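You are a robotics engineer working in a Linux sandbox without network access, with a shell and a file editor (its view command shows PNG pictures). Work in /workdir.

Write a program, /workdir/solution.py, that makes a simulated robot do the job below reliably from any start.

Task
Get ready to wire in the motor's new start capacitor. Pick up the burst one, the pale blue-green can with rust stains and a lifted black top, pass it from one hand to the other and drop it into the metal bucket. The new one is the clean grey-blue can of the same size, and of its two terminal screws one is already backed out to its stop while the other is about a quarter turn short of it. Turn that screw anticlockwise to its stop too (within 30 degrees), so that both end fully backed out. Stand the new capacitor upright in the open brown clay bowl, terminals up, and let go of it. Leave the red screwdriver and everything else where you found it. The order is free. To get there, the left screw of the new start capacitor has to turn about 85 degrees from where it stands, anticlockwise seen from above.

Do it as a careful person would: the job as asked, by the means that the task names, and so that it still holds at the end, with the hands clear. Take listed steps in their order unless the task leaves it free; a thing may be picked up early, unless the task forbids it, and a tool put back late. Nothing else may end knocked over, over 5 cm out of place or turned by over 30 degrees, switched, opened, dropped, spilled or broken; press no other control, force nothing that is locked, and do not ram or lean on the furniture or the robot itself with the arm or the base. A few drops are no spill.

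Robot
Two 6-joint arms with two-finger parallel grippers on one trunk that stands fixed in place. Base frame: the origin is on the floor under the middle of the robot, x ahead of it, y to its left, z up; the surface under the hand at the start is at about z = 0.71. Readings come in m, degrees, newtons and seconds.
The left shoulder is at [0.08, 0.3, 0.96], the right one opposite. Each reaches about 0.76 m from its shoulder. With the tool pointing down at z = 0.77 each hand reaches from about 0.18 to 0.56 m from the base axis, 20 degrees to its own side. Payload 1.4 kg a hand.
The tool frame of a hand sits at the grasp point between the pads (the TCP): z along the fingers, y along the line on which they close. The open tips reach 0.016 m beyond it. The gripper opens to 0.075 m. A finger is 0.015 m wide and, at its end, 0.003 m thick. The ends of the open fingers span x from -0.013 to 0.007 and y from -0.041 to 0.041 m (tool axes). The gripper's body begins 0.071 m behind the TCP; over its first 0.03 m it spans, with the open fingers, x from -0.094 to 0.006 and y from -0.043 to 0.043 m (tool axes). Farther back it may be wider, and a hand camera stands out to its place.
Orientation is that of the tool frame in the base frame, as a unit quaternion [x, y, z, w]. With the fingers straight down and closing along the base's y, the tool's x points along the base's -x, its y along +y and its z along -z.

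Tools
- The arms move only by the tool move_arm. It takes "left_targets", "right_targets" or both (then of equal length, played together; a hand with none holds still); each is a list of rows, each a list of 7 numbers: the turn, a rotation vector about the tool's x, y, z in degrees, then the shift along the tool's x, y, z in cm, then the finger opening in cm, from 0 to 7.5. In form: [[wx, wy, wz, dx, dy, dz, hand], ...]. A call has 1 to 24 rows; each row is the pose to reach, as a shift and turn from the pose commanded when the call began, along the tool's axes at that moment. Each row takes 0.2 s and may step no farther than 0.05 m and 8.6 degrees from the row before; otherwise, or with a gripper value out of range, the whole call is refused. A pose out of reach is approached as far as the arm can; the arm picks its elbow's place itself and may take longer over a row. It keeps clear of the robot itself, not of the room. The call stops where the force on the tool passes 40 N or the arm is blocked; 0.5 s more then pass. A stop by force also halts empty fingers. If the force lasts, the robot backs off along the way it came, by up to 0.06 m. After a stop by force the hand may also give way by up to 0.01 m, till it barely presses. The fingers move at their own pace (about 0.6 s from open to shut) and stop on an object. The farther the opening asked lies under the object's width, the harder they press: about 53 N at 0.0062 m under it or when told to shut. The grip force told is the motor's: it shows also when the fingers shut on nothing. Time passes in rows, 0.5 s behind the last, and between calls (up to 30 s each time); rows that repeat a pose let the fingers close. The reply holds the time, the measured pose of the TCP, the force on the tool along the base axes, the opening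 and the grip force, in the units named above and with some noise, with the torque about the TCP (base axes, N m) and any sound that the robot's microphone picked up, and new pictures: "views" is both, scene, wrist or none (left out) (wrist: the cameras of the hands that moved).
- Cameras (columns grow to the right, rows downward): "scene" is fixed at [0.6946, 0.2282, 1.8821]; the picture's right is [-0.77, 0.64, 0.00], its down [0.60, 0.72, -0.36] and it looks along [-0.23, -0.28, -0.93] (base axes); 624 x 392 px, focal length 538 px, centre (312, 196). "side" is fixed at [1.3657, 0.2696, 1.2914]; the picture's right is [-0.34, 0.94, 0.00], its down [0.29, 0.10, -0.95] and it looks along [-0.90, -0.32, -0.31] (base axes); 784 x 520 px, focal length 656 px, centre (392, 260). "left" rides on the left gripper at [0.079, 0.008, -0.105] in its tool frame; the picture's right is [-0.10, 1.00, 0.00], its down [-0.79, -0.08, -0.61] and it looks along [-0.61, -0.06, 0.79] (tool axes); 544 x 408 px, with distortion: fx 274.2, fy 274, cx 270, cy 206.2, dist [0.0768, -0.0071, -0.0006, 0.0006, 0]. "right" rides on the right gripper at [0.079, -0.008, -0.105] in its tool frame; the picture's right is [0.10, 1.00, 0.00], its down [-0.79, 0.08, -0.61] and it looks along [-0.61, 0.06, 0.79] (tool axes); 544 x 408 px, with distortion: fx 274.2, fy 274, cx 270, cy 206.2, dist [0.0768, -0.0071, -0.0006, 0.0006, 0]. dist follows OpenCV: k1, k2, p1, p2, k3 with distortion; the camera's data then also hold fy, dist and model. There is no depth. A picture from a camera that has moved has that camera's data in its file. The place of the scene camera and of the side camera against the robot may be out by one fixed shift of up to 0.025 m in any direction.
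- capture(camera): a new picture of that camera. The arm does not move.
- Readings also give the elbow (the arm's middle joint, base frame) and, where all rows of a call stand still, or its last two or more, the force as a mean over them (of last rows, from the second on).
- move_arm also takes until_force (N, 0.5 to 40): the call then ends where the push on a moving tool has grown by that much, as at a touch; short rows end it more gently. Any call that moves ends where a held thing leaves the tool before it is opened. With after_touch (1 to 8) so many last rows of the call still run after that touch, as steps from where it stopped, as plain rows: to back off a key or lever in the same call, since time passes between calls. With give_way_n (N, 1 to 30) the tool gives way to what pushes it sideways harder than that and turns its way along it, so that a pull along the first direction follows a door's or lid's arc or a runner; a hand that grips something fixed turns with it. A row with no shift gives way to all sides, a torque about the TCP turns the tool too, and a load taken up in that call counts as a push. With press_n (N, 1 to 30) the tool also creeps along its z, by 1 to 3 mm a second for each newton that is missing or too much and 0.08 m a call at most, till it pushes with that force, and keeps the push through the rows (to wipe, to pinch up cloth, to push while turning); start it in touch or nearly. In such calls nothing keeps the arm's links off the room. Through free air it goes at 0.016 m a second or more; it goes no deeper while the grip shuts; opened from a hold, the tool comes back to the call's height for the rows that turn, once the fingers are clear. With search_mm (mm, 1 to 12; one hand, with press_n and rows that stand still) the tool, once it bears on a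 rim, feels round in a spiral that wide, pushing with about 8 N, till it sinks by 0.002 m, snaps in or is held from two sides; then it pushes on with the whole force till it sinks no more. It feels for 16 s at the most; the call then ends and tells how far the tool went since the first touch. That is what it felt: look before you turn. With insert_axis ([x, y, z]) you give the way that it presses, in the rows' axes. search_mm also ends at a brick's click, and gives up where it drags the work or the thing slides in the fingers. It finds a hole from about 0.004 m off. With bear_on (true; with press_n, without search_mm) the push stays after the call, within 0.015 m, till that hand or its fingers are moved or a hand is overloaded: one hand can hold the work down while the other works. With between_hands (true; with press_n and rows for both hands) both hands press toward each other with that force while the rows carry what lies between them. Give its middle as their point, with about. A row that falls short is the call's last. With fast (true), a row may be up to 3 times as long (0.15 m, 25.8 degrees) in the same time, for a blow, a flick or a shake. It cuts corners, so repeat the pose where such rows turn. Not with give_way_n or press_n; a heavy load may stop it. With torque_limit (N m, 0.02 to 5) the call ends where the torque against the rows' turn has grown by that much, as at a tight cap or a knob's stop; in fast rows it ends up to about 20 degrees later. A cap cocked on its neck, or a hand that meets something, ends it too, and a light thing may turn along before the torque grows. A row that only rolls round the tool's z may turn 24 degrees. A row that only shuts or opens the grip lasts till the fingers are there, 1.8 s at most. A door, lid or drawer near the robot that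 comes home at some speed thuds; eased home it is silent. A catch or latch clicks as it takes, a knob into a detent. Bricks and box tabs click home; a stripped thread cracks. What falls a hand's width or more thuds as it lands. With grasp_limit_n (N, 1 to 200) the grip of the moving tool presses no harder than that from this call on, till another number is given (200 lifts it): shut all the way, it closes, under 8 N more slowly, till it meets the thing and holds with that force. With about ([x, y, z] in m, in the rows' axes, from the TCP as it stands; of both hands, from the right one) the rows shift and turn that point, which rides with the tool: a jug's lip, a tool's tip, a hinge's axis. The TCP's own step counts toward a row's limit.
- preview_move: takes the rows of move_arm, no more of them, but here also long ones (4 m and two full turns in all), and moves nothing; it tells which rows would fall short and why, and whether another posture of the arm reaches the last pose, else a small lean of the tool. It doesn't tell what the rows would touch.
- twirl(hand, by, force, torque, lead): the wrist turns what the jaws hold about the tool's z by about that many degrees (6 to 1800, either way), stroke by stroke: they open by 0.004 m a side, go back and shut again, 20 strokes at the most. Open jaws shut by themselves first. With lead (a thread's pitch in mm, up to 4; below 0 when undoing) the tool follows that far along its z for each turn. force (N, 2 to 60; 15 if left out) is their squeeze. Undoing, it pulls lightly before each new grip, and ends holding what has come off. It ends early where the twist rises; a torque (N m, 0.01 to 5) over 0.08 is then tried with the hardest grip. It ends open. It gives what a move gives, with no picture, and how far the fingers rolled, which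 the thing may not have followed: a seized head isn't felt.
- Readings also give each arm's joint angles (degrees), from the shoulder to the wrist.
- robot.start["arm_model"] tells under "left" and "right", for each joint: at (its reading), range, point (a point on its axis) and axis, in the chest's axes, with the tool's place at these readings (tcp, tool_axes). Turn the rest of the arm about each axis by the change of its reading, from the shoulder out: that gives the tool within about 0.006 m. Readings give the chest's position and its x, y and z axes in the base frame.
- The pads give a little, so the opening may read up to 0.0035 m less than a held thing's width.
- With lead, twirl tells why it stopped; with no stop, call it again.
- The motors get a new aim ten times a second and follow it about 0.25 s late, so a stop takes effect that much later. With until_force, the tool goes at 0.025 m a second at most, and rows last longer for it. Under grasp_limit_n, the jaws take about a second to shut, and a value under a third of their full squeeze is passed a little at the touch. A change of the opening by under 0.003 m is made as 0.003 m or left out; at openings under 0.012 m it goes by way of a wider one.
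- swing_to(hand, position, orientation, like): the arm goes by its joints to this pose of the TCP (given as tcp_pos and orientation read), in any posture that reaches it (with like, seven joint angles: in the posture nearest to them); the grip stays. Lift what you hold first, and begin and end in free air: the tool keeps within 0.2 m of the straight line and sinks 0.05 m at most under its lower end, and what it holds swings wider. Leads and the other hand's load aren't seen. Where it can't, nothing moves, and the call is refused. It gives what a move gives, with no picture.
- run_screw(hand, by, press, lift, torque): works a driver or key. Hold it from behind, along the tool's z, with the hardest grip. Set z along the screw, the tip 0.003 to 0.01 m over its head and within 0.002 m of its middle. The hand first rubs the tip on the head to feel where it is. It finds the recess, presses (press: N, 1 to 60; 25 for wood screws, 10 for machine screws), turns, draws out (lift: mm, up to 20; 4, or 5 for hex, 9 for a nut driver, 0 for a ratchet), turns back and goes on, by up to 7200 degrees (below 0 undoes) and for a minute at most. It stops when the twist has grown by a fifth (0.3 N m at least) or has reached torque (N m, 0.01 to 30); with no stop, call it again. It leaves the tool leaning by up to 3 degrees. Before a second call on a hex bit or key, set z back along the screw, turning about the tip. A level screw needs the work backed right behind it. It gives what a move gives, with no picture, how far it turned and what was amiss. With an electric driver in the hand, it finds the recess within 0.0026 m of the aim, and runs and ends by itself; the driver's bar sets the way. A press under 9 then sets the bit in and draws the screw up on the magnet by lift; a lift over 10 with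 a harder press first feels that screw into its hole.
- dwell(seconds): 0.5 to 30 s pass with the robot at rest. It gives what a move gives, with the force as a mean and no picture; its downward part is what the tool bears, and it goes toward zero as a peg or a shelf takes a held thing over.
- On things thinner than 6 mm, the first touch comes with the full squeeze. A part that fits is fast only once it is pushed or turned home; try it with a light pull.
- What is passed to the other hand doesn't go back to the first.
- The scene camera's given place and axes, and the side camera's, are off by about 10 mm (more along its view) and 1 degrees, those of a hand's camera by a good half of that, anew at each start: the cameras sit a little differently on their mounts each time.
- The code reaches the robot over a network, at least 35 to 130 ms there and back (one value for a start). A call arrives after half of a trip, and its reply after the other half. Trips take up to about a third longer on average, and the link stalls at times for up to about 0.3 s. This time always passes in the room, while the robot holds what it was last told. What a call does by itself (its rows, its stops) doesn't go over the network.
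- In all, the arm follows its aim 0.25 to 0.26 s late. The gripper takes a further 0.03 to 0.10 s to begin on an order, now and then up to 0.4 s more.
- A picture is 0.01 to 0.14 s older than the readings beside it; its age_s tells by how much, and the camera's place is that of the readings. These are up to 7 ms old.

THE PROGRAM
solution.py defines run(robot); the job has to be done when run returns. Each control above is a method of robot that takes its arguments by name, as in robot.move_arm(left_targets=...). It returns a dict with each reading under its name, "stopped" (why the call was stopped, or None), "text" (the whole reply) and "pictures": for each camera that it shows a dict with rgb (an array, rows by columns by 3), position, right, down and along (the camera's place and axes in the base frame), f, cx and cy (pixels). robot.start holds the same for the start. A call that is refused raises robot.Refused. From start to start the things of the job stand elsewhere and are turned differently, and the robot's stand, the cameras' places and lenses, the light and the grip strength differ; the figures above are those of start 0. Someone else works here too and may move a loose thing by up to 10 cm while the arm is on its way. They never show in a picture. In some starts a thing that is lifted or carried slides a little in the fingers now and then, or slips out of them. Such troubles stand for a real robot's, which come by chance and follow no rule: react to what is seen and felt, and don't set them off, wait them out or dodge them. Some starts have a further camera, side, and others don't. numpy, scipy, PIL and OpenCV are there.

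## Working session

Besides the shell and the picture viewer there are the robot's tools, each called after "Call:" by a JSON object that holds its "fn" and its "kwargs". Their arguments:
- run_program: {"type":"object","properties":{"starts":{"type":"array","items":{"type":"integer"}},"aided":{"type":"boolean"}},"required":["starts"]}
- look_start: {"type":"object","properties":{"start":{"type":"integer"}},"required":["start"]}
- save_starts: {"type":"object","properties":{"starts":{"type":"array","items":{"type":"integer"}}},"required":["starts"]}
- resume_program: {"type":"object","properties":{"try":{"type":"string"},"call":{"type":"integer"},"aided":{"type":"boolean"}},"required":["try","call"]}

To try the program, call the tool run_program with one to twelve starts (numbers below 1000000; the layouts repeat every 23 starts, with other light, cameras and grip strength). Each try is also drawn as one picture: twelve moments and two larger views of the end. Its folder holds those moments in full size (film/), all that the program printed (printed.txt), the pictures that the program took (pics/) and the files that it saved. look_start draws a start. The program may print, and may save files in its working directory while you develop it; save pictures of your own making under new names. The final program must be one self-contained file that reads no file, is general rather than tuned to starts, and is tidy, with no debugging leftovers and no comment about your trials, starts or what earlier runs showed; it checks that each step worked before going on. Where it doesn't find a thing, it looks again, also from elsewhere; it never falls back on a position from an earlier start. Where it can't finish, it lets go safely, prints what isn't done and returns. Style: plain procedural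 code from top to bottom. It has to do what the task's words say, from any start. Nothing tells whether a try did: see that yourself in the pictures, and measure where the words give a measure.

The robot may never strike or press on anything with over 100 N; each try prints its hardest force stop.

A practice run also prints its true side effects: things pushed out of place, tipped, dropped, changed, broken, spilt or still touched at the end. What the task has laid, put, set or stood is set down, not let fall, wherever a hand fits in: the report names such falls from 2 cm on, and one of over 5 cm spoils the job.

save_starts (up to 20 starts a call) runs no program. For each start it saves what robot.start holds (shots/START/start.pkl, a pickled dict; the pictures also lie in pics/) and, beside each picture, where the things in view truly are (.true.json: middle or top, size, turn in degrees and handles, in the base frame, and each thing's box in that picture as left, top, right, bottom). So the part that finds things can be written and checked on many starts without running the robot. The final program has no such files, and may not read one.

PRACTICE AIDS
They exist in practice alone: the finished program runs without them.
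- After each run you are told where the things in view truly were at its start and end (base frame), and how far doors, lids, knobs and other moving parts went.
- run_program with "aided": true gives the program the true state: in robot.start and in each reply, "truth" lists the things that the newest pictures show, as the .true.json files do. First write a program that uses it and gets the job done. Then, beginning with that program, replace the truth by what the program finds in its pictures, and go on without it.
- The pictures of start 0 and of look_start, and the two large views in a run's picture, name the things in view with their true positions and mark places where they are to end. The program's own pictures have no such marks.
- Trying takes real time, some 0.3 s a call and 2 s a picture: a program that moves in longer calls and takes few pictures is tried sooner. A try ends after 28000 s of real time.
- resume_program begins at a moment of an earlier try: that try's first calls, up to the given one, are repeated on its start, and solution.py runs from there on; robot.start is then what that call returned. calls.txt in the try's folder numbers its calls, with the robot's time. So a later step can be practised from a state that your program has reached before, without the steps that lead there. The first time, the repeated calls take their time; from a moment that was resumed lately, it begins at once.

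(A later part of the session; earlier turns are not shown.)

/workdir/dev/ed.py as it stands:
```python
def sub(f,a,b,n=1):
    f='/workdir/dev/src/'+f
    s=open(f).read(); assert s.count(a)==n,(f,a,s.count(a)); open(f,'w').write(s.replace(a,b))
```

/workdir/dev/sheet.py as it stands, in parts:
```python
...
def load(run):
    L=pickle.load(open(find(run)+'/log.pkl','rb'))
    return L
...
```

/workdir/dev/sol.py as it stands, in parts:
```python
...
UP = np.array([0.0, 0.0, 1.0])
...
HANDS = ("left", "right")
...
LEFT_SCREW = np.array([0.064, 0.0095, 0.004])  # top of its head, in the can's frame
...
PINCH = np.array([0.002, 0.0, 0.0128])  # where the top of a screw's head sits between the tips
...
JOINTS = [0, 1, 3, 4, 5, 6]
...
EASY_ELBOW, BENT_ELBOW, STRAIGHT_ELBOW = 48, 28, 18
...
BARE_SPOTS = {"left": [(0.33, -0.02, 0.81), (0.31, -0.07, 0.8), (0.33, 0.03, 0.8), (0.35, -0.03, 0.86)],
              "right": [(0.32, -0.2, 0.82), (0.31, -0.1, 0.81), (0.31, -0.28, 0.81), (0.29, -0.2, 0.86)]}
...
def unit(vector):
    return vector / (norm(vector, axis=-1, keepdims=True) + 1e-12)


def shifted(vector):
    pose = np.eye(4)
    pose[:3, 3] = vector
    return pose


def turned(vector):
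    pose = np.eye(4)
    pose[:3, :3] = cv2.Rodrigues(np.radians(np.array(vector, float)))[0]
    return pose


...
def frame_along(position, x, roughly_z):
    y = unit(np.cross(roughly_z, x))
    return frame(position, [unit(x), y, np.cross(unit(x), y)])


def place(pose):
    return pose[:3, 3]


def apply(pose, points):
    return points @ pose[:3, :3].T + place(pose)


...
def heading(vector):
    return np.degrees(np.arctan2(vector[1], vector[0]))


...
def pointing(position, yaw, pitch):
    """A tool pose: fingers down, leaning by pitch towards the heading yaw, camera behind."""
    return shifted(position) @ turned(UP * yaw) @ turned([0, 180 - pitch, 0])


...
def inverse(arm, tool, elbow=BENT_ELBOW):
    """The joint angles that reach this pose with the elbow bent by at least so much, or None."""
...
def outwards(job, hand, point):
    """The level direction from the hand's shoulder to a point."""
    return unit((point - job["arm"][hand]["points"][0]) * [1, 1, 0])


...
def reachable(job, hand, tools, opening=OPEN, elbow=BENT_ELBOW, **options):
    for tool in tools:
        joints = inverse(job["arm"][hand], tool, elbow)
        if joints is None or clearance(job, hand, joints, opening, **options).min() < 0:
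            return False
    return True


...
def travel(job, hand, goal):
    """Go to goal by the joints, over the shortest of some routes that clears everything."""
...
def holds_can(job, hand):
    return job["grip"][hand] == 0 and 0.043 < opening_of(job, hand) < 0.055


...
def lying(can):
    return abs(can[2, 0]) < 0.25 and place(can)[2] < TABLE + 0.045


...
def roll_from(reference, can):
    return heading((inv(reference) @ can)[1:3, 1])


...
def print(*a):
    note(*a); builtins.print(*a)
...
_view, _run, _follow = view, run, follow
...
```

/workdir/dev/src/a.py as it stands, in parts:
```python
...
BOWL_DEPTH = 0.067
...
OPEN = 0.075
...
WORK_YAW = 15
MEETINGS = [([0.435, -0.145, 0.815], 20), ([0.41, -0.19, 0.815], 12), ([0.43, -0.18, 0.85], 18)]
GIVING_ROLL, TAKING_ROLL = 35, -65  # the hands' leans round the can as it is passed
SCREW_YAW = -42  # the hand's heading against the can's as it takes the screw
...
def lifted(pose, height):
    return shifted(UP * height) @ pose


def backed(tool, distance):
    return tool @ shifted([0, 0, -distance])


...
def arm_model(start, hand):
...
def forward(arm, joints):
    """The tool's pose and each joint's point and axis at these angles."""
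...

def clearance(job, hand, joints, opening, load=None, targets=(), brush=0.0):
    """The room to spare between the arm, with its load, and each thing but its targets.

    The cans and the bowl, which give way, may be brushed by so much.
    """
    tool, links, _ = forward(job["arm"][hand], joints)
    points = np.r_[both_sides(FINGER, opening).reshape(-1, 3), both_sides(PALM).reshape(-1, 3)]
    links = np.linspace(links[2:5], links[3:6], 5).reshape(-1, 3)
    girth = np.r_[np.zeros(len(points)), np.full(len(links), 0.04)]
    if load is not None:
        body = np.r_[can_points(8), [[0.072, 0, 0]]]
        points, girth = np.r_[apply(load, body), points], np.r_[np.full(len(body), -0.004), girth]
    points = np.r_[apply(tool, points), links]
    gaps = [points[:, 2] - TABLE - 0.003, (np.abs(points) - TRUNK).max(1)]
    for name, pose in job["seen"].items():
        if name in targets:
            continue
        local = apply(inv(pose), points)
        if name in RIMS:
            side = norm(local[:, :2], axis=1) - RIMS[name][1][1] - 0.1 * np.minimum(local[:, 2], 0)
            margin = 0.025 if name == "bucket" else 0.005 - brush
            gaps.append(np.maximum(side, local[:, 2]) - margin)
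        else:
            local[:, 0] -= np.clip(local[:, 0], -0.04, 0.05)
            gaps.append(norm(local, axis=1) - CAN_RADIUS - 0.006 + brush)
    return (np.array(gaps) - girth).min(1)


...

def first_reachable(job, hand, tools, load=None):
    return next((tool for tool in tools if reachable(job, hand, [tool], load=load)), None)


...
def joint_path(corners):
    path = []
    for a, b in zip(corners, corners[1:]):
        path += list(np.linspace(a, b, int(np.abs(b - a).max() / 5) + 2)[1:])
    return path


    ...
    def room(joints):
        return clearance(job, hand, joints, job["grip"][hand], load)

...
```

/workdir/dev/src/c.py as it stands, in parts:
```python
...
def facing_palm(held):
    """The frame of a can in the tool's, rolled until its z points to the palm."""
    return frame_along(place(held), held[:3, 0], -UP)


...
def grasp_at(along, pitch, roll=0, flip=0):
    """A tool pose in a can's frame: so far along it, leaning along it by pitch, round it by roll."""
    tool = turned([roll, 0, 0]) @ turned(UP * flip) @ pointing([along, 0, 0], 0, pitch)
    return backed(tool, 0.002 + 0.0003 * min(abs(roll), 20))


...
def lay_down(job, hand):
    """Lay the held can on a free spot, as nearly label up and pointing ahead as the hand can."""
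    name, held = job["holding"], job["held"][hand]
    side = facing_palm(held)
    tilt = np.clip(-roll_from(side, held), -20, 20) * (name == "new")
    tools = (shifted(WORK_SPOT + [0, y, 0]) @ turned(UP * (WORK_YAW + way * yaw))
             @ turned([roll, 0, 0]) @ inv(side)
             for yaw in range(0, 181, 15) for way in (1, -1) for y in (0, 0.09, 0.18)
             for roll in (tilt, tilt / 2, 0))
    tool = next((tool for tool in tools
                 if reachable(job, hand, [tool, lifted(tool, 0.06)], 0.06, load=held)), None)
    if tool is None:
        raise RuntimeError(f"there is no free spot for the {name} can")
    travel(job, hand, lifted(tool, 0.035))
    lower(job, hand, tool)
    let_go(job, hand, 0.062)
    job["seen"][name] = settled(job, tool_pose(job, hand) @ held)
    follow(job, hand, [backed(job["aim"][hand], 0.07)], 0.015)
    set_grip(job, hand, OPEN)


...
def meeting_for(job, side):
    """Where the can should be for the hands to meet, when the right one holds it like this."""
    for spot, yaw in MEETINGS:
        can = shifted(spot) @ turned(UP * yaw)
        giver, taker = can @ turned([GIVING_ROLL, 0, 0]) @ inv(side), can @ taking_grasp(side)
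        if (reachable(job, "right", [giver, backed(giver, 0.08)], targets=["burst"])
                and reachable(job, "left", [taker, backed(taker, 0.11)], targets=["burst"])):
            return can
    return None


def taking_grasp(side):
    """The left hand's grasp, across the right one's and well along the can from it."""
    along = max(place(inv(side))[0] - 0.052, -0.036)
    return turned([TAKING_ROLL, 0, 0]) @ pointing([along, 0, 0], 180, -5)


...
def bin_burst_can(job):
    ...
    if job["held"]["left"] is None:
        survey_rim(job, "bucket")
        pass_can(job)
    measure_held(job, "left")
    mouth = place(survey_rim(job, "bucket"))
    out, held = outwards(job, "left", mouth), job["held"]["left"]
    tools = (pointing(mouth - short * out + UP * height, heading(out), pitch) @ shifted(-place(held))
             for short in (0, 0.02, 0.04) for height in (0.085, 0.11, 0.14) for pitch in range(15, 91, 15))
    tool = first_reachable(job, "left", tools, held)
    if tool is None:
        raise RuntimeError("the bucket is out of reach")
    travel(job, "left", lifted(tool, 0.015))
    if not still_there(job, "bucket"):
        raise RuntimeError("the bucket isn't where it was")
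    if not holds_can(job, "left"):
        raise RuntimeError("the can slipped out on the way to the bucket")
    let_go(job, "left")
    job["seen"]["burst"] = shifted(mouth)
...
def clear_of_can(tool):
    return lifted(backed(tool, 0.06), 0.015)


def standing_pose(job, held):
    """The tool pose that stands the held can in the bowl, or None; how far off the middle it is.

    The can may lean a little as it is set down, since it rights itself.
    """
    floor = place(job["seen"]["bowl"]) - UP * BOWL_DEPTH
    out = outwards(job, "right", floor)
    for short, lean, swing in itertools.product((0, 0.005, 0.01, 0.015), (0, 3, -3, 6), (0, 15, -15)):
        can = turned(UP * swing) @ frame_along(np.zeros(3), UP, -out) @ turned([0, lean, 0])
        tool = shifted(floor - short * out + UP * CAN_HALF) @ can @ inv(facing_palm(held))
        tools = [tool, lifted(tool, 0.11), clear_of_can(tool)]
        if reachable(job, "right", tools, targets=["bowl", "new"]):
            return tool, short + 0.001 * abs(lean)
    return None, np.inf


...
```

```bash
cd /workdir/dev; cat > dry.py <<'E'
import sys,pickle,json,glob,collections,time
import numpy as np
import sol
from sol import *
np.set_printoptions(precision=3,suppress=True,linewidth=200)
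class Refused(Exception): pass
class Fake: Refused=Refused
W={}
def things(s):
    d={}
    for f in glob.glob(f'/workdir/shots/{s}/pics/*.true.json'):
        for t in json.load(open(f))['things']: d[t['name']]=t
    return d
def sync(job,hand):
    t=job['aim'][hand]; r=job['reply']
    r[hand+'_tcp_pos']=place(t).copy(); r[hand+'_orientation']=Rotation.from_matrix(t[:3,:3]).as_quat()
    q=inverse(job['arm'][hand],t,0)
    if q is not None:
        full=np.zeros(7); full[JOINTS]=q; r[hand+'_joint angles']=full
def drop(name,rng,scatter):
    c=W[name]; p=place(c)
    if norm((p-place(W['bucket']))[:2])<0.12 and p[2]>0.9: W[name]=None; return
    if norm((p-place(W['bowl']))[:2])<0.035 and c[2,0]>0.8:
        W[name]=frame_along(np.r_[(0.5*p+0.5*place(W['bowl']))[:2],0.7665],UP,c[:3,2]); return
    for _ in range(50):
        x=unit(c[:3,0]*[1,1,0]); q=np.r_[p[:2]+scatter*rng.normal(0,0.025,2),0.735]
        n=shifted(q)@turned(UP*scatter*rng.normal(0,20))@frame_along(np.zeros(3),x,c[:3,2])@turned([scatter*rng.uniform(-180,180),0,0])
        if free(name,n): break
    W[name]=n
def free(name,n):
    seg=apply(n,np.linspace([-0.035,0,0],[0.055,0,0],7))
    for o in ('burst','new'):
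        if o!=name and W[o] is not None:
            if norm(seg[:,None]-apply(W[o],np.linspace([-0.035,0,0],[0.055,0,0],7)),axis=2).min()<0.053: return False
    return norm((seg-place(W['bowl']))[:,:2],axis=1).min()>0.085 and norm((seg-place(W['bucket']))[:,:2],axis=1).min()>0.14 and seg[:,0].min()>0.27
def follow(job,hand,path,step=0.04,rest=1,**o):
    rng=W['rng']; W['calls']+=1
    for t in path:
        if inverse(job['arm'][hand],t,STRAIGHT_ELBOW) is None: raise RuntimeError(f"a pose is out of the {hand} arm's reach")
        d=norm(place(t)-place(job['aim'][hand]))
        job['aim'][hand]=t; sync(job,hand)
        a=W['att'][hand]
        if a:
            W[a[0]]=t@a[1]
            if W['slips'] and rng.random()<d*W['rate'] and not all(W['att'].values()):
                W['slips']-=1; W['att'][hand]=None; drop(a[0],rng,1); job['reply'][hand+'_opening']=0; W['ev'].append(f'slip {hand} {a[0]} {place(t)} -> {None if W[a[0]] is None else place(W[a[0]])}')
                raise RuntimeError('slipped')
            if W['rate'] and rng.random()<d*W['rate']:
                W['att'][hand]=(a[0],shifted([0,0,rng.uniform(0,0.008)])@turned([0,rng.normal(0,5),0])@a[1])
        elif W['move'] and W['ready'] and rng.random()<d*0.25 and not any(W['att'].values()):
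            name=rng.choice(['burst','new','bowl'])
            if W[name] is not None and not job['set down']:
              for _ in range(50):
                an=rng.uniform(0,7); v=np.array([np.cos(an),np.sin(an),0])*rng.uniform(0.05,0.1)
                if name=='bowl':
                    old=W['bowl']; W['bowl']=shifted(v)@old
                    ok=all(W[k] is None or free(k,W[k]) for k in ('burst','new')) and norm((place(W['bowl'])-place(W['bucket']))[:2])>0.21 and norm(place(W['bowl'])[:2]-[0.06,-0.3])<0.765
                    if ok: break
                    W['bowl']=old
                else:
                    n=shifted(v+place(W[name]))@turned(UP*rng.uniform(-25,25))@shifted(-place(W[name]))@W[name]@turned([rng.uniform(-180,180)*(rng.random()<0.5),0,0])
                    if free(name,n): W[name]=n; break
              W['move']=False; W['ev'].append(f'move {name} {place(W[name])} {heading(W[name][:3,0]):.0f}')
    g=job['grip'][hand]; t=job['aim'][hand]
    if g==0 and not W['att'][hand] and job['reply'][hand+'_opening']>0.008:
        job['reply'][hand+'_opening']=0.0
        for n in ('burst','new'):
            if W[n] is None: continue
            l=place(inv(W[n])@t)
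            if abs(l[0])<0.048 and norm(l[1:])<0.02: W['att'][hand]=(n,inv(t)@W[n]); job['reply'][hand+'_opening']=0.049
            elif norm(apply(t,PINCH)-apply(W[n],LEFT_SCREW))<0.003: job['reply'][hand+'_opening']=0.0057
    if g>0:
        job['reply'][hand+'_opening']=g; a=W['att'][hand]; W['att'][hand]=None
        if a and not any(x and x[0]==a[0] for x in W['att'].values()): drop(a[0],rng,0)
def calibrate(job,hand):
    for spot in BARE_SPOTS[hand]:
        tool=pointing(spot,heading(outwards(job,hand,spot)),0)
        if reachable(job,hand,[tool]): sol.travel(job,hand,tool); W['ready']=hand=='left'; return
    raise RuntimeError('no spot')
def sight_rim(job,name,near):
    job['seen'][name]=shifted(W['err'][name])@W[name]; job['sighting'][name]=None
    return all(norm((place(job['aim'][h])-place(W[name]))[:2])>0.12 for h in HANDS)
def measure_can(job,name,guess):
    c=W[name]
    if c is None or norm(place(c)-place(guess))>0.15: return None
    if name=='new' and lying(c) and c[2,2]<0.5: c=frame_along(place(c),c[:3,0],UP)@turned([120*np.sign(roll_from(frame_along(place(c),c[:3,0],UP),c)),0,0])
    return c
def track_can(job,hand,can):
    for n in ('burst','new'):
        if W[n] is not None and norm(place(W[n])-place(can))<0.035: return frame_along(place(W[n]),W[n][:3,0]*np.sign(W[n][:3,0]@can[:3,0]),can[:3,2])
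    raise RuntimeError("the can isn't where it was")
def measure_held(job,hand):
    if not holds_can(job,hand): raise RuntimeError('not held')
    h=W['att'][hand][1]; o=job['held'][hand]; job['held'][hand]=frame_along(place(h),h[:3,0]*np.sign(h[:3,0]@o[:3,0]),o[:3,2])
def track_label(job,can,hold=None):
    if norm(place(W['new'])-place(can))>0.025: raise RuntimeError("isn't where")
    return W['new'],{'tool':job['aim']['right']}
def find_rim(cam,h,radii,near,within=0):
    if within: return (0.9 if W['new'][2,0]>0.99 else 0),None
    return 1,W['bowl']
P=dict(follow=follow,calibrate=calibrate,sight_rim=sight_rim,measure_can=measure_can,track_can=track_can,measure_held=measure_held,track_label=track_label,find_rim=find_rim,
  fit_rim=lambda c,r,ra:(r,1),view=lambda job,n:{'tool':job['aim']['right']},measure_offered=lambda job,g,s:shifted(W['err']['meet'])@job['aim']['right']@s,
  still_there=lambda job,n:norm(place(job['seen'][n])-place(W[n])-W['err'][n])<0.01,bucket_has_filled=lambda job:W['burst'] is None,
  survey_cans=lambda job,n,l=0:[W[k] for k in (n,'new' if n=='burst' else 'burst') if W[k] is not None and lying(W[k]) and not any(a and a[0]==k for a in W['att'].values())],
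  slot_angle=lambda c,k:(0,0.5),lower=lambda job,h,g:follow(job,h,[g]),trace=lambda *a:None,print=lambda *a:W['ev'].append(' '.join(map(str,a))))
for k,v in P.items(): setattr(sol,k,v)
def one(seed):
    rng=np.random.default_rng(seed); s=seed%40
    st=pickle.load(open(f'/workdir/shots/{s}/start.pkl','rb')); T=things(s)
    for k in list(st):
        if k.endswith('joint angles'): st[k]=np.array(st[k])
    W.clear(); W.update(rng=rng,att=dict.fromkeys(HANDS),ev=[],calls=0,ready=False,move=rng.random()<0.7,slips=2,rate=rng.choice([0,1.0]))
    e=np.r_[rng.normal(0,0.007,2),0]
    W['burst']=shifted(T['burst start capacitor']['centre']+e-[0.011,0,0]); W['new']=shifted(T['new start capacitor']['centre']+e-[0.009,0,0])
    W['bowl']=shifted(np.r_[T['clay bowl']['centre'][:2],0.786]+e); W['bucket']=shifted(np.r_[T['metal bucket']['centre'][:2],0.968])
    W['err']={'bowl':np.zeros(3),'bucket':np.r_[rng.normal(0,0.012,2),0],'meet':rng.normal(0,0.007,3)}
    r=Fake(); r.start=st; sol._run(r)
    ok=sum(x.startswith('Done') for x in W['ev'])==3 and W['burst'] is None and W['new'][2,0]>0.99
    return ok
if __name__=='__main__':
    a=[int(x) for x in sys.argv[1:]]; bad=0; t0=time.time()
    for seed in (range(*a) if len(a)==2 else a):
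        ok=one(seed); bad+=not ok
        odd=[x for x in W['ev'] if not x.startswith(('Done','slip','move')) and not x.endswith(('slipped',"where it was","isn't where"))]
        if not ok or len(odd)>1 or len(a)==1: print(seed,seed%40%23,ok,W['calls'],list(collections.Counter(x for x in W['ev'] if not x.startswith('Done')).items()),flush=True)
    print('bad',bad,time.time()-t0)
E
export OMP_NUM_THREADS=1 OPENBLAS_NUM_THREADS=1; (timeout 280 python3 dry.py 0 40 > d0.txt 2>&1 &) ; timeout 280 python3 dry.py 40 80 | cut -c1-600; sleep 5; cut -c1-600 d0.txt
```

```text
Traceback (most recent call last):
  File "/workdir/dev/dry.py", line 125, in <module>
    if not ok or len(odd)>1 or len(a)==1: print(seed,seed%40%23,ok,W['calls'],list(collections.Counter(x for x in W['ev'] if not x.startswith('Done')).items()),flush=True)
                                          ~~~~~^^^^^^^^^^^^^^^^^^^^^^^^^^^^^^^^^^^^^^^^^^^^^^^^^^^^^^^^^^^^^^^^^^^^^^^^^^^^^^^^^^^^^^^^^^^^^^^^^^^^^^^^^^^^^^^^^^^^^^^^^^^^
TypeError: print() got an unexpected keyword argument 'flush'Traceback (most recent call last):
  File "/workdir/dev/dry.py", line 125, in <module>
    if not ok or len(odd)>1 or len(a)==1: print(seed,seed%40%23,ok,W['calls'],list(collections.Counter(x for x in W['ev'] if not x.startswith('Done')).items()),flush=True)
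                                          ~~~~~^^^^^^^^^^^^^^^^^^^^^^^^^^^^^^^^^^^^^^^^^^^^^^^^^^^^^^^^^^^^^^^^^^^^^^^^^^^^^^^^^^^^^^^^^^^^^^^^^^^^^^^^^^^^^^^^^^^^^^^^^^^^
TypeError: print() got an unexpected keyword argument 'flush'
```

```bash
cd /workdir/dev; sed -i 's/^from sol import \*/from sol import *\nfrom builtins import print/' dry.py; export OMP_NUM_THREADS=1 OPENBLAS_NUM_THREADS=1; timeout 400 python3 dry.py 0 60 > d0.txt 2>&1 & timeout 400 python3 dry.py 60 120 > d1.txt 2>&1; wait; cut -c1-600 d0.txt d1.txt
```

```text
1 1 False 85 [("bin_burst_can: a pose is out of the left arm's reach", 10), ('NOT done: the burst capacitor is in the bucket', 1)]
2 2 False 85 [("bin_burst_can: a pose is out of the left arm's reach", 10), ('NOT done: the burst capacitor is in the bucket', 1), ('move burst [ 0.468 -0.095  0.735] 0', 1)]
5 5 False 85 [("bin_burst_can: a pose is out of the left arm's reach", 10), ('NOT done: the burst capacitor is in the bucket', 1)]
6 6 False 85 [("bin_burst_can: a pose is out of the left arm's reach", 10), ('NOT done: the burst capacitor is in the bucket', 1)]
9 9 False 112 [('slip left burst [0.58  0.013 1.081] -> [0.588 0.045 0.735]', 1), ('bin_burst_can: slipped', 2), ('slip left burst [0.521 0.01  1.151] -> [0.565 0.02  0.735]', 1), ('bin_burst_can: no clear way for the left arm', 8), ('NOT done: the burst capacitor is in the bucket', 1)]
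15 15 False 122 [('slip left burst [ 0.43  -0.166  0.951] -> [ 0.463 -0.164  0.735]', 1), ('bin_burst_can: slipped', 1), ("bin_burst_can: a pose is out of the left arm's reach", 9), ('NOT done: the burst capacitor is in the bucket', 1), ('slip right new [ 0.479 -0.178  0.798] -> [ 0.451 -0.158  0.735]', 1), ('stand_new_can: slipped', 1), ('move bowl [ 0.659 -0.275  0.786] 0', 1)]
16 16 False 137 [('slip left burst [ 0.425 -0.168  1.003] -> [ 0.414 -0.2    0.735]', 1), ('bin_burst_can: slipped', 2), ('move new [0.56  0.041 0.735] -1', 1), ('slip left burst [0.586 0.188 1.075] -> [0.604 0.185 0.735]', 1), ("bin_burst_can: the right hand can't get at the burst can", 8), ('NOT done: the burst capacitor is in the bucket', 1)]
17 17 False 85 [("bin_burst_can: a pose is out of the left arm's reach", 10), ('NOT done: the burst capacitor is in the bucket', 1)]
23 0 False 2171 [('bin_burst_can: no clear way for the left arm', 10), ('move new [ 0.595 -0.096  0.735] 10', 1), ('NOT done: the burst capacitor is in the bucket', 1), ("turn_screw: the new can won't lie as it is needed", 10), ("NOT done: the new capacitor's left screw is backed out", 1), ("stand_new_can: the new can won't lie as it is needed", 10), ('NOT done: the new capacitor stands in the bowl', 1)]
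29 6 False 1905 [("bin_burst_can: a pose is out of the left arm's reach", 10), ('NOT done: the burst capacitor is in the bucket', 1), ('slip left burst [ 0.402 -0.156  0.889] -> [ 0.437 -0.16   0.735]', 1), ('put_down: slipped', 1), ('move new [ 0.456 -0.074  0.735] -1', 1), ("turn_screw: the can isn't where it was", 1), ("turn_screw: the new can won't lie as it is needed", 8), ('slip right new [ 0.385 -0.01   0.737] -> [0.361 0.037 0.735]', 1), ('turn_screw: slipped', 1), ("NOT done: the new capacitor's left screw is backed out", 1), ("stand_new_can: the new can won't lie as it is needed", 10
34 11 False 85 [('move bowl [ 0.711 -0.011  0.786] 0', 1), ("bin_burst_can: a pose is out of the left arm's reach", 10), ('NOT done: the burst capacitor is in the bucket', 1)]
39 16 False 94 [("bin_burst_can: a pose is out of the left arm's reach", 10), ('NOT done: the burst capacitor is in the bucket', 1), ('move new [ 0.502 -0.004  0.735] -7', 1), ("turn_screw: the can isn't where it was", 1)]
42 2 False 98 [('slip left burst [ 0.403 -0.045  1.198] -> [ 0.39  -0.057  0.735]', 1), ('bin_burst_can: slipped', 1), ("bin_burst_can: a pose is out of the left arm's reach", 9), ('NOT done: the burst capacitor is in the bucket', 1)]
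49 9 False 110 [('slip left burst [ 0.409 -0.165  1.065] -> [ 0.399 -0.148  0.735]', 1), ('bin_burst_can: slipped', 1), ("bin_burst_can: a pose is out of the left arm's reach", 9), ('NOT done: the burst capacitor is in the bucket', 1), ('slip right new [ 0.415 -0.182  0.794] -> [ 0.364 -0.194  0.735]', 1), ('stand_new_can: slipped', 1)]
51 11 False 1116 [('bin_burst_can: there is no room for the hands to meet', 10), ('NOT done: the burst capacitor is in the bucket', 1), ('slip right new [ 0.385 -0.1    0.792] -> [ 0.383 -0.084  0.735]', 1), ('turn_screw: slipped', 2), ('slip right new [ 0.386 -0.098  0.743] -> [ 0.336 -0.105  0.735]', 1), ("turn_screw: the new can won't lie as it is needed", 8), ("NOT done: the new capacitor's left screw is backed out", 1)]
55 15 False 85 [("bin_burst_can: a pose is out of the left arm's reach", 10), ('NOT done: the burst capacitor is in the bucket', 1), ('put_down: there is no free spot for the burst can', 3), ('put_down: there is no free spot for the new can', 3)]
59 19 False 97 [('slip left burst [0.494 0.016 1.18 ] -> [0.499 0.031 0.735]', 1), ('bin_burst_can: slipped', 1), ('move bowl [ 0.722 -0.131  0.786] 0', 1), ("bin_burst_can: a pose is out of the left arm's reach", 9), ('NOT done: the burst capacitor is in the bucket', 1)]
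bad 17 77.76902389526367
61 21 False 2073 [('slip right burst [ 0.461 -0.137  0.817] -> [ 0.407 -0.134  0.735]', 1), ('bin_burst_can: slipped', 1), ('move bowl [ 0.753 -0.244  0.786] 0', 1), ("bin_burst_can: a pose is out of the left arm's reach", 9), ('NOT done: the burst capacitor is in the bucket', 1), ('slip left burst [ 0.396 -0.159  0.803] -> [ 0.419 -0.174  0.735]', 1), ('put_down: slipped', 1), ("turn_screw: the new can won't lie as it is needed", 10), ("NOT done: the new capacitor's left screw is backed out", 1), ("stand_new_can: the new can won't lie as it is needed", 10), ('NOT done: the new capacitor stand
68 5 False 123 [('move bowl [ 0.712 -0.236  0.786] 0', 1), ("bin_burst_can: a pose is out of the left arm's reach", 10), ('NOT done: the burst capacitor is in the bucket', 1), ('slip right new [ 0.415 -0.182  0.794] -> [ 0.34  -0.183  0.735]', 1), ('stand_new_can: slipped', 2), ('slip right new [ 0.522 -0.189  0.822] -> [ 0.485 -0.196  0.735]', 1)]
71 8 False 85 [("bin_burst_can: a pose is out of the left arm's reach", 10), ('NOT done: the burst capacitor is in the bucket', 1), ('put_down: there is no free spot for the burst can', 3), ('put_down: there is no free spot for the new can', 3)]
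72 9 False 85 [("bin_burst_can: a pose is out of the left arm's reach", 10), ('NOT done: the burst capacitor is in the bucket', 1)]
87 7 False 87 [('move bowl [ 0.755 -0.184  0.786] 0', 1), ("bin_burst_can: a pose is out of the left arm's reach", 10), ('NOT done: the burst capacitor is in the bucket', 1)]
91 11 False 85 [("bin_burst_can: a pose is out of the left arm's reach", 10), ('NOT done: the burst capacitor is in the bucket', 1), ('move bowl [ 0.759 -0.047  0.786] 0', 1)]
bad 6 51.64190673828125
```

```bash
cd /workdir/dev; python3 - <<'E'
s=open('dry.py').read()
s=s.replace("for k,v in P.items()","""import traceback
def succeeds(step,job,*a):
    try: step(job,*a)
    except RuntimeError as e:
        tb=traceback.extract_tb(e.__traceback__)[1:]
        W['ev'].append(('' if str(e).endswith(('slipped','where it was',"isn't where")) else '>'.join(f'{f.name}:{f.lineno}' for f in tb)+' ')+str(e)); W['job']=job; return False
    return True
P['succeeds']=succeeds
for k,v in P.items()""")
s=s.replace("for seed in (range(*a) if len(a)==2 else a)","for seed in (range(*a) if len(a)==2 else a[:-1] if len(a)>2 else a)")
open('dry.py','w').write(s)
E
python3 dry.py 1 2 5 6 9 15 16 17 23 34 51 55 68 0| cut -c1-420; grep -n "travel(job, \"left\"\|reach(job, \"left\"" sol.py
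```

```text
1 1 False 85 [("bin_burst_can:1243>travel:369 a pose is out of the left arm's reach", 10), ('NOT done: the burst capacitor is in the bucket', 1)]
2 2 False 85 [("bin_burst_can:1243>travel:369 a pose is out of the left arm's reach", 10), ('NOT done: the burst capacitor is in the bucket', 1), ('move burst [ 0.468 -0.095  0.735] 0', 1)]
5 5 False 85 [("bin_burst_can:1243>travel:369 a pose is out of the left arm's reach", 10), ('NOT done: the burst capacitor is in the bucket', 1)]
6 6 False 85 [("bin_burst_can:1243>travel:369 a pose is out of the left arm's reach", 10), ('NOT done: the burst capacitor is in the bucket', 1)]
9 9 False 112 [('slip left burst [0.58  0.013 1.081] -> [0.588 0.045 0.735]', 1), ('slipped', 2), ('slip left burst [0.521 0.01  1.151] -> [0.565 0.02  0.735]', 1), ('bin_burst_can:1243>travel:376 no clear way for the left arm', 8), ('NOT done: the burst capacitor is in the bucket', 1)]
15 15 False 122 [('slip left burst [ 0.43  -0.166  0.951] -> [ 0.463 -0.164  0.735]', 1), ('slipped', 2), ("bin_burst_can:1243>travel:369 a pose is out of the left arm's reach", 9), ('NOT done: the burst capacitor is in the bucket', 1), ('slip right new [ 0.479 -0.178  0.798] -> [ 0.451 -0.158  0.735]', 1), ('move bowl [ 0.659 -0.275  0.786] 0', 1)]
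16 16 False 137 [('slip left burst [ 0.425 -0.168  1.003] -> [ 0.414 -0.2    0.735]', 1), ('slipped', 2), ('move new [0.56  0.041 0.735] -1', 1), ('slip left burst [0.586 0.188 1.075] -> [0.604 0.185 0.735]', 1), ("bin_burst_can:1234>pass_can:1185>arrange:1150>pick_up:1109 the right hand can't get at the burst can", 8), ('NOT done: the burst capacitor is in the bucket', 1)]
17 17 False 85 [("bin_burst_can:1243>travel:369 a pose is out of the left arm's reach", 10), ('NOT done: the burst capacitor is in the bucket', 1)]
23 0 False 2171 [('bin_burst_can:1234>pass_can:1193>travel:376 no clear way for the left arm', 10), ('move new [ 0.595 -0.096  0.735] 10', 1), ('NOT done: the burst capacitor is in the bucket', 1), ("turn_screw:1314>arrange:1153 the new can won't lie as it is needed", 10), ("NOT done: the new capacitor's left screw is backed out", 1), ("stand_new_can:1400>arrange:1153 the new can won't lie as it is needed", 10), ('NO
34 11 False 85 [('move bowl [ 0.711 -0.011  0.786] 0', 1), ("bin_burst_can:1243>travel:369 a pose is out of the left arm's reach", 10), ('NOT done: the burst capacitor is in the bucket', 1)]
51 11 False 1116 [('bin_burst_can:1234>pass_can:1191 there is no room for the hands to meet', 10), ('NOT done: the burst capacitor is in the bucket', 1), ('slip right new [ 0.385 -0.1    0.792] -> [ 0.383 -0.084  0.735]', 1), ('slipped', 2), ('slip right new [ 0.386 -0.098  0.743] -> [ 0.336 -0.105  0.735]', 1), ("turn_screw:1314>arrange:1153 the new can won't lie as it is needed", 8), ("NOT done: the new capacitor's
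55 15 False 85 [("bin_burst_can:1243>travel:369 a pose is out of the left arm's reach", 10), ('NOT done: the burst capacitor is in the bucket', 1), ('put_down:1476>lay_down:1135 there is no free spot for the burst can', 3), ('put_down:1476>lay_down:1135 there is no free spot for the new can', 3)]
68 5 False 123 [('move bowl [ 0.712 -0.236  0.786] 0', 1), ("bin_burst_can:1243>travel:369 a pose is out of the left arm's reach", 10), ('NOT done: the burst capacitor is in the bucket', 1), ('slip right new [ 0.415 -0.182  0.794] -> [ 0.34  -0.183  0.735]', 1), ('slipped', 2), ('slip right new [ 0.522 -0.189  0.822] -> [ 0.485 -0.196  0.735]', 1)]
bad 13 39.10010123252869
1193:    travel(job, "left", backed(can @ taking_grasp(facing_palm(held)), 0.11))
1204:        reach(job, "left", backed(grasp, distance), 0.015)
1243:    travel(job, "left", lifted(tool, 0.015))
```

```bash
cd /workdir/dev; cat > t14.py <<'E'
from dry import *
st=pickle.load(open('/workdir/shots/0/start.pkl','rb'))
job={'arm':{h:arm_model(st,h) for h in HANDS},'seen':{}}
side=facing_palm(inv(grasp_at(0.028,18)))
M=MEETINGS+[([0.39,-0.24,0.815],5),([0.37,-0.2,0.85],8),([0.38,-0.2,0.9],10),([0.36,-0.22,0.82],0),([0.40,-0.15,0.9],15),([0.42,-0.12,1.0],20),([0.40,-0.15,1.05],15)]
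for spot,yaw in M:
    can=shifted(spot)@turned(UP*yaw); out=[]
    for hand,t,b in (('right',can@turned([GIVING_ROLL,0,0])@inv(side),0.08),('left',can@taking_grasp(side),0.11)):
        for k in (0,b):
            q=inverse(job['arm'][hand],backed(t,k)); out.append(None if q is None else (q.round(0),clearance(job,hand,q,OPEN).round(3)))
    print(spot,yaw); [print('    ',o) for o in out[2:]]; print('     right',[o is not None for o in out[:2]])
print(job['arm']['left']['limits'].T)
for s in range(23):
    T=things(s); job['seen']={'bucket':shifted(np.r_[T['metal bucket']['centre'][:2],0.968])}; out=[]
    for spot,yaw in M:
        can=shifted(spot)@turned(UP*yaw); qs=[inverse(job['arm']['left'],backed(can@taking_grasp(side),k)) for k in (0,0.11)]
        out.append(np.nan if any(q is None for q in qs) else min(clearance(job,'left',q,OPEN)[2] for q in qs))
    print(s,T['metal bucket']['centre'][:2],np.array(out))
E
python3 t14.py
```

```text
[0.435, -0.145, 0.815] 20
     (array([ 54.,  49., 113., -48.,  80., -97.]), array([0.058, 0.029]))
     (array([ 50.,  29., 140., -54.,  77., -98.]), array([0.105, 0.009]))
     right [True, True]
[0.41, -0.19, 0.815] 12
     (array([ 57.,  52., 108., -44.,  76., -99.]), array([0.058, 0.023]))
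     (array([  52.,   31.,  135.,  -50.,   72., -101.]), array([0.105, 0.01 ]))
     right [True, True]
[0.43, -0.18, 0.85] 18
     (array([ 56.,  46., 107., -38.,  81., -97.]), array([0.093, 0.036]))
     (array([ 53.,  24., 134., -42.,  78., -98.]), array([0.14 , 0.026]))
     right [True, True]
[0.39, -0.24, 0.815] 5
     (array([  60.,   55.,   99.,  -38.,   72., -101.]), array([0.058, 0.02 ]))
     (array([  54.,   35.,  126.,  -44.,   67., -103.]), array([0.105, 0.019]))
     right [True, True]
[0.37, -0.2, 0.85] 8
     (array([ 60.,  44., 113., -41.,  76., -99.]), array([0.093, 0.016]))
     (array([  56.,   22.,  138.,  -43.,   71., -101.]), array([0.14 , 0.007]))
     right [True, True]
[0.38, -0.2, 0.9] 10
     (array([ 60.,  36., 111., -31.,  77., -98.]), array([0.143, 0.033]))
     (array([  56.,   13.,  133.,  -30.,   73., -100.]), array([0.19 , 0.037]))
     right [True, True]
[0.36, -0.22, 0.82] 0
     (array([  60.,   50.,  109.,  -42.,   68., -103.]), array([0.063, 0.016]))
     (array([  53.,   30.,  134.,  -45.,   62., -107.]), array([0.11 , 0.015]))
     right [True, True]
[0.4, -0.15, 0.9] 15
     (array([ 56.,  32., 119., -35.,  78., -98.]), array([0.143, 0.036]))
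     (array([  52.,    7.,  140.,  -32.,   74., -100.]), array([0.19 , 0.037]))
     right [True, True]
[0.42, -0.12, 1.0] 20
     (array([ 53.,  17., 114., -15.,  80., -97.]), array([0.243, 0.09 ]))
     (array([ 49.,  -8., 129.,  -5.,  76., -99.]), array([0.29, 0.07]))
     right [True, True]
[0.4, -0.15, 1.05] 15
     (array([ 56.,  15., 104.,  -3.,  78., -98.]), array([0.293, 0.091]))
     (array([  52.,   -8.,  117.,    7.,   74., -100.]), array([0.34 , 0.096]))
     right [True, False]
[[-145.  -85.    5.  -85.    5. -115.]
 [ 170.  115.  172.   85.  175.  115.]]
0 [0.538, 0.163] [-0.004  0.018  0.011  0.054  0.039  0.034  0.046  0.003  0.033  0.083]
1 [0.654, 0.366] [0.218 0.248 0.24  0.288 0.268 0.263 0.279 0.224 0.203 0.224]
2 [0.567, 0.432] [0.227 0.265 0.254 0.286 0.281 0.276 0.28  0.23  0.204 0.23 ]
3 [0.46, 0.212] [-0.017  0.023  0.011  0.071  0.037  0.032  0.058 -0.012  0.042  0.078]
4 [0.473, 0.268] [0.04  0.08  0.068 0.114 0.094 0.089 0.106 0.042 0.08  0.113]
5 [0.702, 0.129] [0.132 0.142 0.137 0.156 0.166 0.16  0.158 0.147 0.124 0.145]
6 [0.6, 0.248] [0.096 0.122 0.115 0.159 0.143 0.138 0.152 0.103 0.088 0.13 ]
7 [0.605, 0.174] [0.058 0.076 0.07  0.105 0.099 0.093 0.1   0.068 0.066 0.095]
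8 [0.585, 0.342] [0.157 0.191 0.181 0.234 0.209 0.204 0.224 0.162 0.139 0.162]
9 [0.631, 0.252] [0.123 0.147 0.139 0.181 0.168 0.162 0.174 0.13  0.114 0.138]
10 [0.492, 0.245] [0.026 0.064 0.053 0.111 0.079 0.074 0.098 0.03  0.071 0.104]
11 [0.498, 0.185] [-0.021  0.011  0.002  0.056  0.03   0.025  0.044 -0.012  0.035  0.083]
12 [0.625, 0.312] [0.159 0.188 0.179 0.227 0.208 0.202 0.218 0.165 0.145 0.165]
13 [0.549, 0.393] [0.184 0.222 0.211 0.248 0.238 0.233 0.242 0.187 0.162 0.187]
14 [0.627, 0.158] [0.071 0.086 0.081 0.11  0.109 0.103 0.107 0.082 0.073 0.099]
15 [0.628, 0.308] [0.158 0.186 0.178 0.225 0.207 0.201 0.217 0.164 0.145 0.164]
16 [0.623, 0.352] [0.188 0.219 0.21  0.26  0.238 0.233 0.251 0.193 0.172 0.193]
17 [0.612, 0.209] [0.083 0.103 0.097 0.135 0.125 0.12  0.13  0.09  0.087 0.126]
18 [0.454, 0.213] [-0.018  0.022  0.01   0.067  0.036  0.031  0.058 -0.012  0.042  0.075]
19 [0.64, 0.282] [0.149 0.174 0.167 0.21  0.195 0.19  0.203 0.156 0.138 0.156]
20 [0.585, 0.188] [0.049 0.069 0.063 0.102 0.091 0.085 0.096 0.056 0.062 0.092]
21 [0.571, 0.396] [0.197 0.233 0.223 0.268 0.25  0.245 0.262 0.2   0.175 0.2  ]
22 [0.569, 0.337] [0.144 0.179 0.169 0.223 0.197 0.191 0.212 0.149 0.125 0.149]
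```

```bash
cd /workdir/dev; python3 - <<'E'
from ed import sub
sub('a.py','''MEETINGS = [([0.435, -0.145, 0.815], 20), ([0.41, -0.19, 0.815], 12), ([0.43, -0.18, 0.85], 18)]
''','''MEETINGS = [([0.435, -0.145, 0.815], 20), ([0.41, -0.19, 0.815], 12), ([0.395, -0.23, 0.815], 6),
            ([0.43, -0.18, 0.85], 18), ([0.39, -0.23, 0.87], 8)]
''')
sub('a.py','''def clearance(job, hand, joints, opening, load=None, targets=(), brush=0.0):
    """The room to spare between the arm, with its load, and each thing but its targets.

    The cans and the bowl, which give way, may be brushed by so much.
''','''def clearance(job, hand, joints, opening, load=None, targets=(), brush=0.0, berth=0.025):
    """The room to spare between the arm, with its load, and each thing but its targets.

    The cans and the bowl, which give way, may be brushed by so much; the bucket gets a berth.
''')
sub('a.py','margin = 0.025 if name','margin = berth if name')
sub('c.py','''    for spot, yaw in MEETINGS:
''','''    for berth, (spot, yaw) in itertools.product((0.05, 0.035, 0.025), MEETINGS):
''')
sub('c.py','''backed(taker, 0.11)], targets=["burst"])):''','''backed(taker, 0.11)], targets=["burst"], berth=berth)):''')
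sub('c.py','''    tool = first_reachable(job, "left", tools, held)
    if tool is None:''','''    tool = next((tool for tool in tools
                 if reachable(job, "left", [tool, lifted(tool, 0.015)], load=held)), None)
    if tool is None:''')
sub('a.py','''def first_reachable(job, hand, tools, load=None):
    return next((tool for tool in tools if reachable(job, hand, [tool], load=load)), None)
''','''def first_reachable(job, hand, tools, lift=0.0, **options):
    """The first of the poses that the hand can take, also when lifted by so much, or None."""
    return next((tool for tool in tools
                 if reachable(job, hand, [tool, lifted(tool, lift)], **options)), None)
''')
sub('c.py','''    tool = next((tool for tool in tools
                 if reachable(job, "left", [tool, lifted(tool, 0.015)], load=held)), None)
''','''    tool = first_reachable(job, "left", tools, 0.015, load=held)
''')
sub('c.py','''    tool = next((tool for tool in tools
                 if reachable(job, hand, [tool, lifted(tool, 0.06)], 0.06, load=held)), None)
''','''    tool = first_reachable(job, hand, tools, 0.06, opening=0.06, load=held)
''')
sub('c.py','tools = [tool, lifted(tool, 0.11), clear_of_can(tool)]','tools = [tool, lifted(tool, BOWL_DEPTH + 0.05), clear_of_can(tool)]')
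E
cd ..; python3 dev/build.py; cd dev; export OMP_NUM_THREADS=1 OPENBLAS_NUM_THREADS=1; timeout 500 python3 dry.py 0 200 > d0.txt 2>&1 & timeout 500 python3 dry.py 200 400 > d1.txt 2>&1; wait; cut -c1-520 d0.txt d1.txt
```

```text
1558 lines
9 9 False 112 [('slip left burst [0.58  0.013 1.081] -> [0.588 0.045 0.735]', 1), ('slipped', 2), ('slip left burst [0.521 0.01  1.151] -> [0.565 0.02  0.735]', 1), ('bin_burst_can:1245>travel:379 no clear way for the left arm', 8), ('NOT done: the burst capacitor is in the bucket', 1)]
16 16 False 137 [('slip left burst [ 0.425 -0.168  1.003] -> [ 0.414 -0.2    0.735]', 1), ('slipped', 2), ('move new [0.56  0.041 0.735] -1', 1), ('slip left burst [0.586 0.188 1.075] -> [0.604 0.185 0.735]', 1), ("bin_burst_can:1236>pass_can:1187>arrange:1152>pick_up:1112 the right hand can't get at the burst can", 8), ('NOT done: the burst capacitor is in the bucket', 1)]
55 15 False 151 [('slip left burst [0.592 0.183 1.133] -> [0.56  0.174 0.735]', 1), ('slipped', 2), ("bin_burst_can:1236>pass_can:1187>arrange:1152>pick_up:1112 the right hand can't get at the burst can", 9), ('NOT done: the burst capacitor is in the bucket', 1), ('slip right new [ 0.436 -0.18   0.793] -> [ 0.414 -0.158  0.735]', 1)]
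136 16 True 127 [('slip right new [ 0.72  -0.109  1.051] -> [ 0.72  -0.051  0.735]', 1), ('slipped', 2), ("stand_new_can:1402>arrange:1153>lay_down:1142>follow:40 a pose is out of the right arm's reach", 1), ('slip right new [ 0.482 -0.166  0.884] -> [ 0.409 -0.182  0.735]', 1), ("stand_new_can:1404>over_bowl:1387>lay_down:1142>follow:40 a pose is out of the right arm's reach", 1)]
154 11 False 2105 [('move new [ 0.604 -0.138  0.735] -13', 1), ('slip left burst [ 0.359 -0.081  1.2  ] -> [ 0.383 -0.085  0.735]', 1), ('slipped', 2), ('slip left burst [ 0.357 -0.083  1.143] -> [ 0.38  -0.149  0.735]', 1), ('bin_burst_can:1233>pick_up:1115>travel:379 no clear way for the left arm', 8), ('NOT done: the burst capacitor is in the bucket', 1), ("turn_screw:1316>arrange:1155 the new can won't lie as it is needed", 10), ("NOT done: the new capacitor's left screw is backed out", 1), ("stand_new_can:1402
168 8 False 274 [('bin_burst_can:1236>pass_can:1207>close_on:1104 the left hand missed the can', 10), ('NOT done: the burst capacitor is in the bucket', 1)]
173 13 False 141 [('slip left burst [0.539 0.18  1.128] -> [0.544 0.218 0.735]', 1), ('slipped', 1), ("bin_burst_can:1236>pass_can:1187>arrange:1152>pick_up:1112 the right hand can't get at the burst can", 9), ('move new [0.595 0.051 0.735] 1', 1), ('NOT done: the burst capacitor is in the bucket', 1), ("turn_screw:1316>arrange:1153>lay_down:1142>follow:40 a pose is out of the right arm's reach", 1)]
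190 7 False 262 [('bin_burst_can:1236>pass_can:1207>close_on:1104 the left hand missed the can', 9), ('move burst [ 0.435 -0.21   0.735] -1', 1), ('bin_burst_can:1236>pass_can:1187>pick_up:1119>close_on:1104 the right hand missed the can', 1), ('NOT done: the burst capacitor is in the bucket', 1)]
199 16 False 165 [('slip left burst [0.636 0.199 1.091] -> [0.605 0.181 0.735]', 1), ('slipped', 1), ("bin_burst_can:1236>pass_can:1187>arrange:1152>pick_up:1112 the right hand can't get at the burst can", 9), ('move new [ 0.439 -0.066  0.735] -5', 1), ('NOT done: the burst capacitor is in the bucket', 1)]
bad 8 204.92023181915283
251 11 False 122 [('move bowl [ 0.761 -0.003  0.786] 0', 1), ('slip right burst [ 0.439 -0.232  0.811] -> [ 0.468 -0.233  0.735]', 1), ('slipped', 2), ('slip right new [ 0.707 -0.026  1.031] -> [0.742 0.018 0.735]', 1), ("stand_new_can:1402>arrange:1152>pick_up:1112 the right hand can't get at the new can", 9), ('NOT done: the new capacitor stands in the bowl', 1)]
261 21 False 172 [('move new [0.604 0.049 0.735] 17', 1), ('slip left burst [ 0.403 -0.073  1.178] -> [ 0.387 -0.069  0.735]', 1), ('slipped', 2), ('slip left burst [0.572 0.258 1.095] -> [0.554 0.236 0.735]', 1), ("bin_burst_can:1236>pass_can:1187>arrange:1152>pick_up:1112 the right hand can't get at the burst can", 8), ('NOT done: the burst capacitor is in the bucket', 1)]
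305 2 False 145 [('slip left burst [ 0.386 -0.084  1.177] -> [ 0.385 -0.077  0.735]', 1), ('slipped', 2), ('slip left burst [0.557 0.268 1.077] -> [0.599 0.259 0.735]', 1), ("bin_burst_can:1236>pass_can:1187>arrange:1152>pick_up:1112 the right hand can't get at the burst can", 8), ('NOT done: the burst capacitor is in the bucket', 1)]
324 4 False 299 [('move new [ 0.483 -0.039  0.735] -10', 1), ('bin_burst_can:1236>pass_can:1207>close_on:1104 the left hand missed the can', 10), ('NOT done: the burst capacitor is in the bucket', 1)]
336 16 False 134 [('slip left burst [ 0.412 -0.15   1.063] -> [ 0.384 -0.179  0.735]', 1), ('slipped', 2), ('slip right new [ 0.786 -0.097  0.799] -> [ 0.797 -0.094  0.766]', 1), ("stand_new_can:1402>arrange:1152>pick_up:1112 the right hand can't get at the new can", 9), ('NOT done: the new capacitor stands in the bowl', 1)]
367 7 False 274 [('bin_burst_can:1236>pass_can:1207>close_on:1104 the left hand missed the can', 10), ('move bowl [ 0.784 -0.201  0.786] 0', 1), ('NOT done: the burst capacitor is in the bucket', 1)]
376 16 False 147 [('slip left burst [0.63  0.191 1.101] -> [0.66  0.159 0.735]', 1), ('slipped', 2), ('move bowl [ 0.763 -0.14   0.786] 0', 1), ("bin_burst_can:1236>pass_can:1187>arrange:1152>pick_up:1112 the right hand can't get at the burst can", 9), ('NOT done: the burst capacitor is in the bucket', 1), ('slip right new [ 0.743 -0.145  0.804] -> [ 0.763 -0.14   0.766]', 1)]
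384 1 False 274 [('bin_burst_can:1236>pass_can:1207>close_on:1104 the left hand missed the can', 10), ('move bowl [ 0.724 -0.222  0.786] 0', 1), ('NOT done: the burst capacitor is in the bucket', 1)]
386 3 False 407 [('move new [ 0.459 -0.092  0.735] -1', 1), ('slip left burst [ 0.392 -0.199  0.857] -> [ 0.419 -0.168  0.735]', 1), ('slipped', 2), ('bin_burst_can:1233>pick_up:1115>travel:379 no clear way for the left arm', 9), ('NOT done: the burst capacitor is in the bucket', 1), ("turn_screw:1316>arrange:1155 the new can won't lie as it is needed", 2), ('slip right new [ 0.385 -0.1    0.792] -> [ 0.414 -0.095  0.735]', 1)]
bad 9 189.9264898300171
```

```bash
cd /workdir/dev; cat > t15.py <<'E'
from dry import *
import dry
_t=sol.travel
class Stop(Exception): pass
def travel(job,hand,goal):
    try: _t(job,hand,goal)
    except RuntimeError as e:
        if 'no clear' not in str(e): raise
        arm=job['arm'][hand]; room=lambda j: clearance(job,hand,j,job['grip'][hand],job['held'][hand])
        start,end=inverse(arm,job['aim'][hand],0),inverse(arm,goal)
        print({k:place(v) for k,v in job['seen'].items()}); print(start,end,room(start),room(end),place(job['aim'][hand]),place(goal))
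        def ways_up(joints):
            tool = forward(arm, joints)[0]
            ways = [inverse(arm, lifted(tool, height)) for height in (0.05, 0.12, 0.25)]
            ways += [np.array([joints[0], -5, 100, 10, 90, joints[5]])]
            return [[]] + [[way] for way in ways if way is not None]
        res=[]
        for i,a in enumerate(ways_up(start)):
          for k,b in enumerate(ways_up(end)):
            r=joint_path([start,*a,*b,end]); R=np.array([room(j) for j in r]); res.append((R.min(),i,k,len(r),R.min(0),R.argmin(0)))
        for r in sorted(res,key=lambda r:-r[0])[:4]: print('   ',r[1:])
        print(len(ways_up(start)),len(ways_up(end)))
        raise Stop
sol.travel=travel
for s in sys.argv[1:]:
    try: one(int(s))
    except Stop: print()
E
python3 t15.py 9 154 386
```

```text
{'bucket': array([0.645, 0.247, 0.968]), 'bowl': array([ 0.653, -0.219,  0.786]), 'new': array([ 0.508, -0.095,  0.735])}
[ 34.092  66.705  45.575  46.165  95.731 -50.308] [ 5.222 28.206 67.016 24.777 90.     0.   ] [0.056 0.077 0.003 0.117 0.048] [0.304 0.183 0.024 0.373 0.411] [0.562 0.021 0.797] [0.638 0.247 1.072]
    (2, 0, 26, array([ 0.083,  0.074, -0.001,  0.117,  0.064]), array([0, 0, 2, 0, 0]))
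    (2, 1, 30, array([ 0.083,  0.074, -0.001,  0.117,  0.064]), array([0, 0, 2, 0, 0]))
    (2, 2, 33, array([ 0.083,  0.074, -0.001,  0.117,  0.064]), array([0, 0, 2, 0, 0]))
    (1, 2, 25, array([ 0.072,  0.075, -0.043,  0.116,  0.057]), array([0, 2, 7, 0, 0]))
3 3

{'bucket': array([0.504, 0.177, 0.968]), 'bowl': array([ 0.769, -0.054,  0.786]), 'new': array([ 0.521, -0.111,  0.735]), 'burst': array([ 0.38 , -0.149,  0.735])}
[-41.165 -17.31  101.6    70.759  91.62    3.476] [ 68.207  62.953  51.309  57.691 129.316  77.423] [0.329 0.155 0.154 0.604 0.63  0.632] [0.075 0.011 0.163 0.361 0.135 0.036] [0.24 0.46 1.06] [ 0.322 -0.161  0.805]
    (0, 2, 36, array([ 0.075, -0.007,  0.059,  0.317,  0.135,  0.036]), array([35, 31,  6, 14, 35, 35]))
    (1, 2, 40, array([ 0.075, -0.007,  0.093,  0.317,  0.135,  0.036]), array([39, 35,  9, 17, 39, 39]))
    (2, 2, 49, array([ 0.075, -0.007,  0.1  ,  0.343,  0.135,  0.036]), array([48, 44, 16, 22, 48, 48]))
    (1, 1, 28, array([ 0.075,  0.011, -0.05 ,  0.22 ,  0.132,  0.036]), array([27, 27, 19, 19, 23, 27]))
3 3

{'bucket': array([0.456, 0.218, 0.968]), 'bowl': array([ 0.734, -0.257,  0.786]), 'new': array([ 0.522, -0.103,  0.735]), 'burst': array([ 0.419, -0.168,  0.735])}
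[-41.168 -17.281 101.581  70.749  91.618   3.474] [ 70.411  63.975  59.901  37.573 142.77   67.146] [0.329 0.155 0.102 0.732 0.624 0.654] [0.059 0.006 0.145 0.307 0.108 0.028] [0.24 0.46 1.06] [ 0.344 -0.176  0.788]
    (0, 3, 37, array([ 0.059, -0.007,  0.056,  0.307,  0.108,  0.028]), array([36, 30,  5, 36, 36, 36]))
    (1, 3, 41, array([ 0.059, -0.007,  0.093,  0.307,  0.108,  0.028]), array([40, 34,  9, 40, 40, 40]))
    (2, 3, 50, array([ 0.059, -0.007,  0.098,  0.307,  0.108,  0.028]), array([49, 43, 15, 49, 49, 49]))
    (2, 2, 41, array([ 0.059,  0.006, -0.019,  0.215,  0.108,  0.028]), array([40, 40, 27, 30, 40, 40]))
3 4
```

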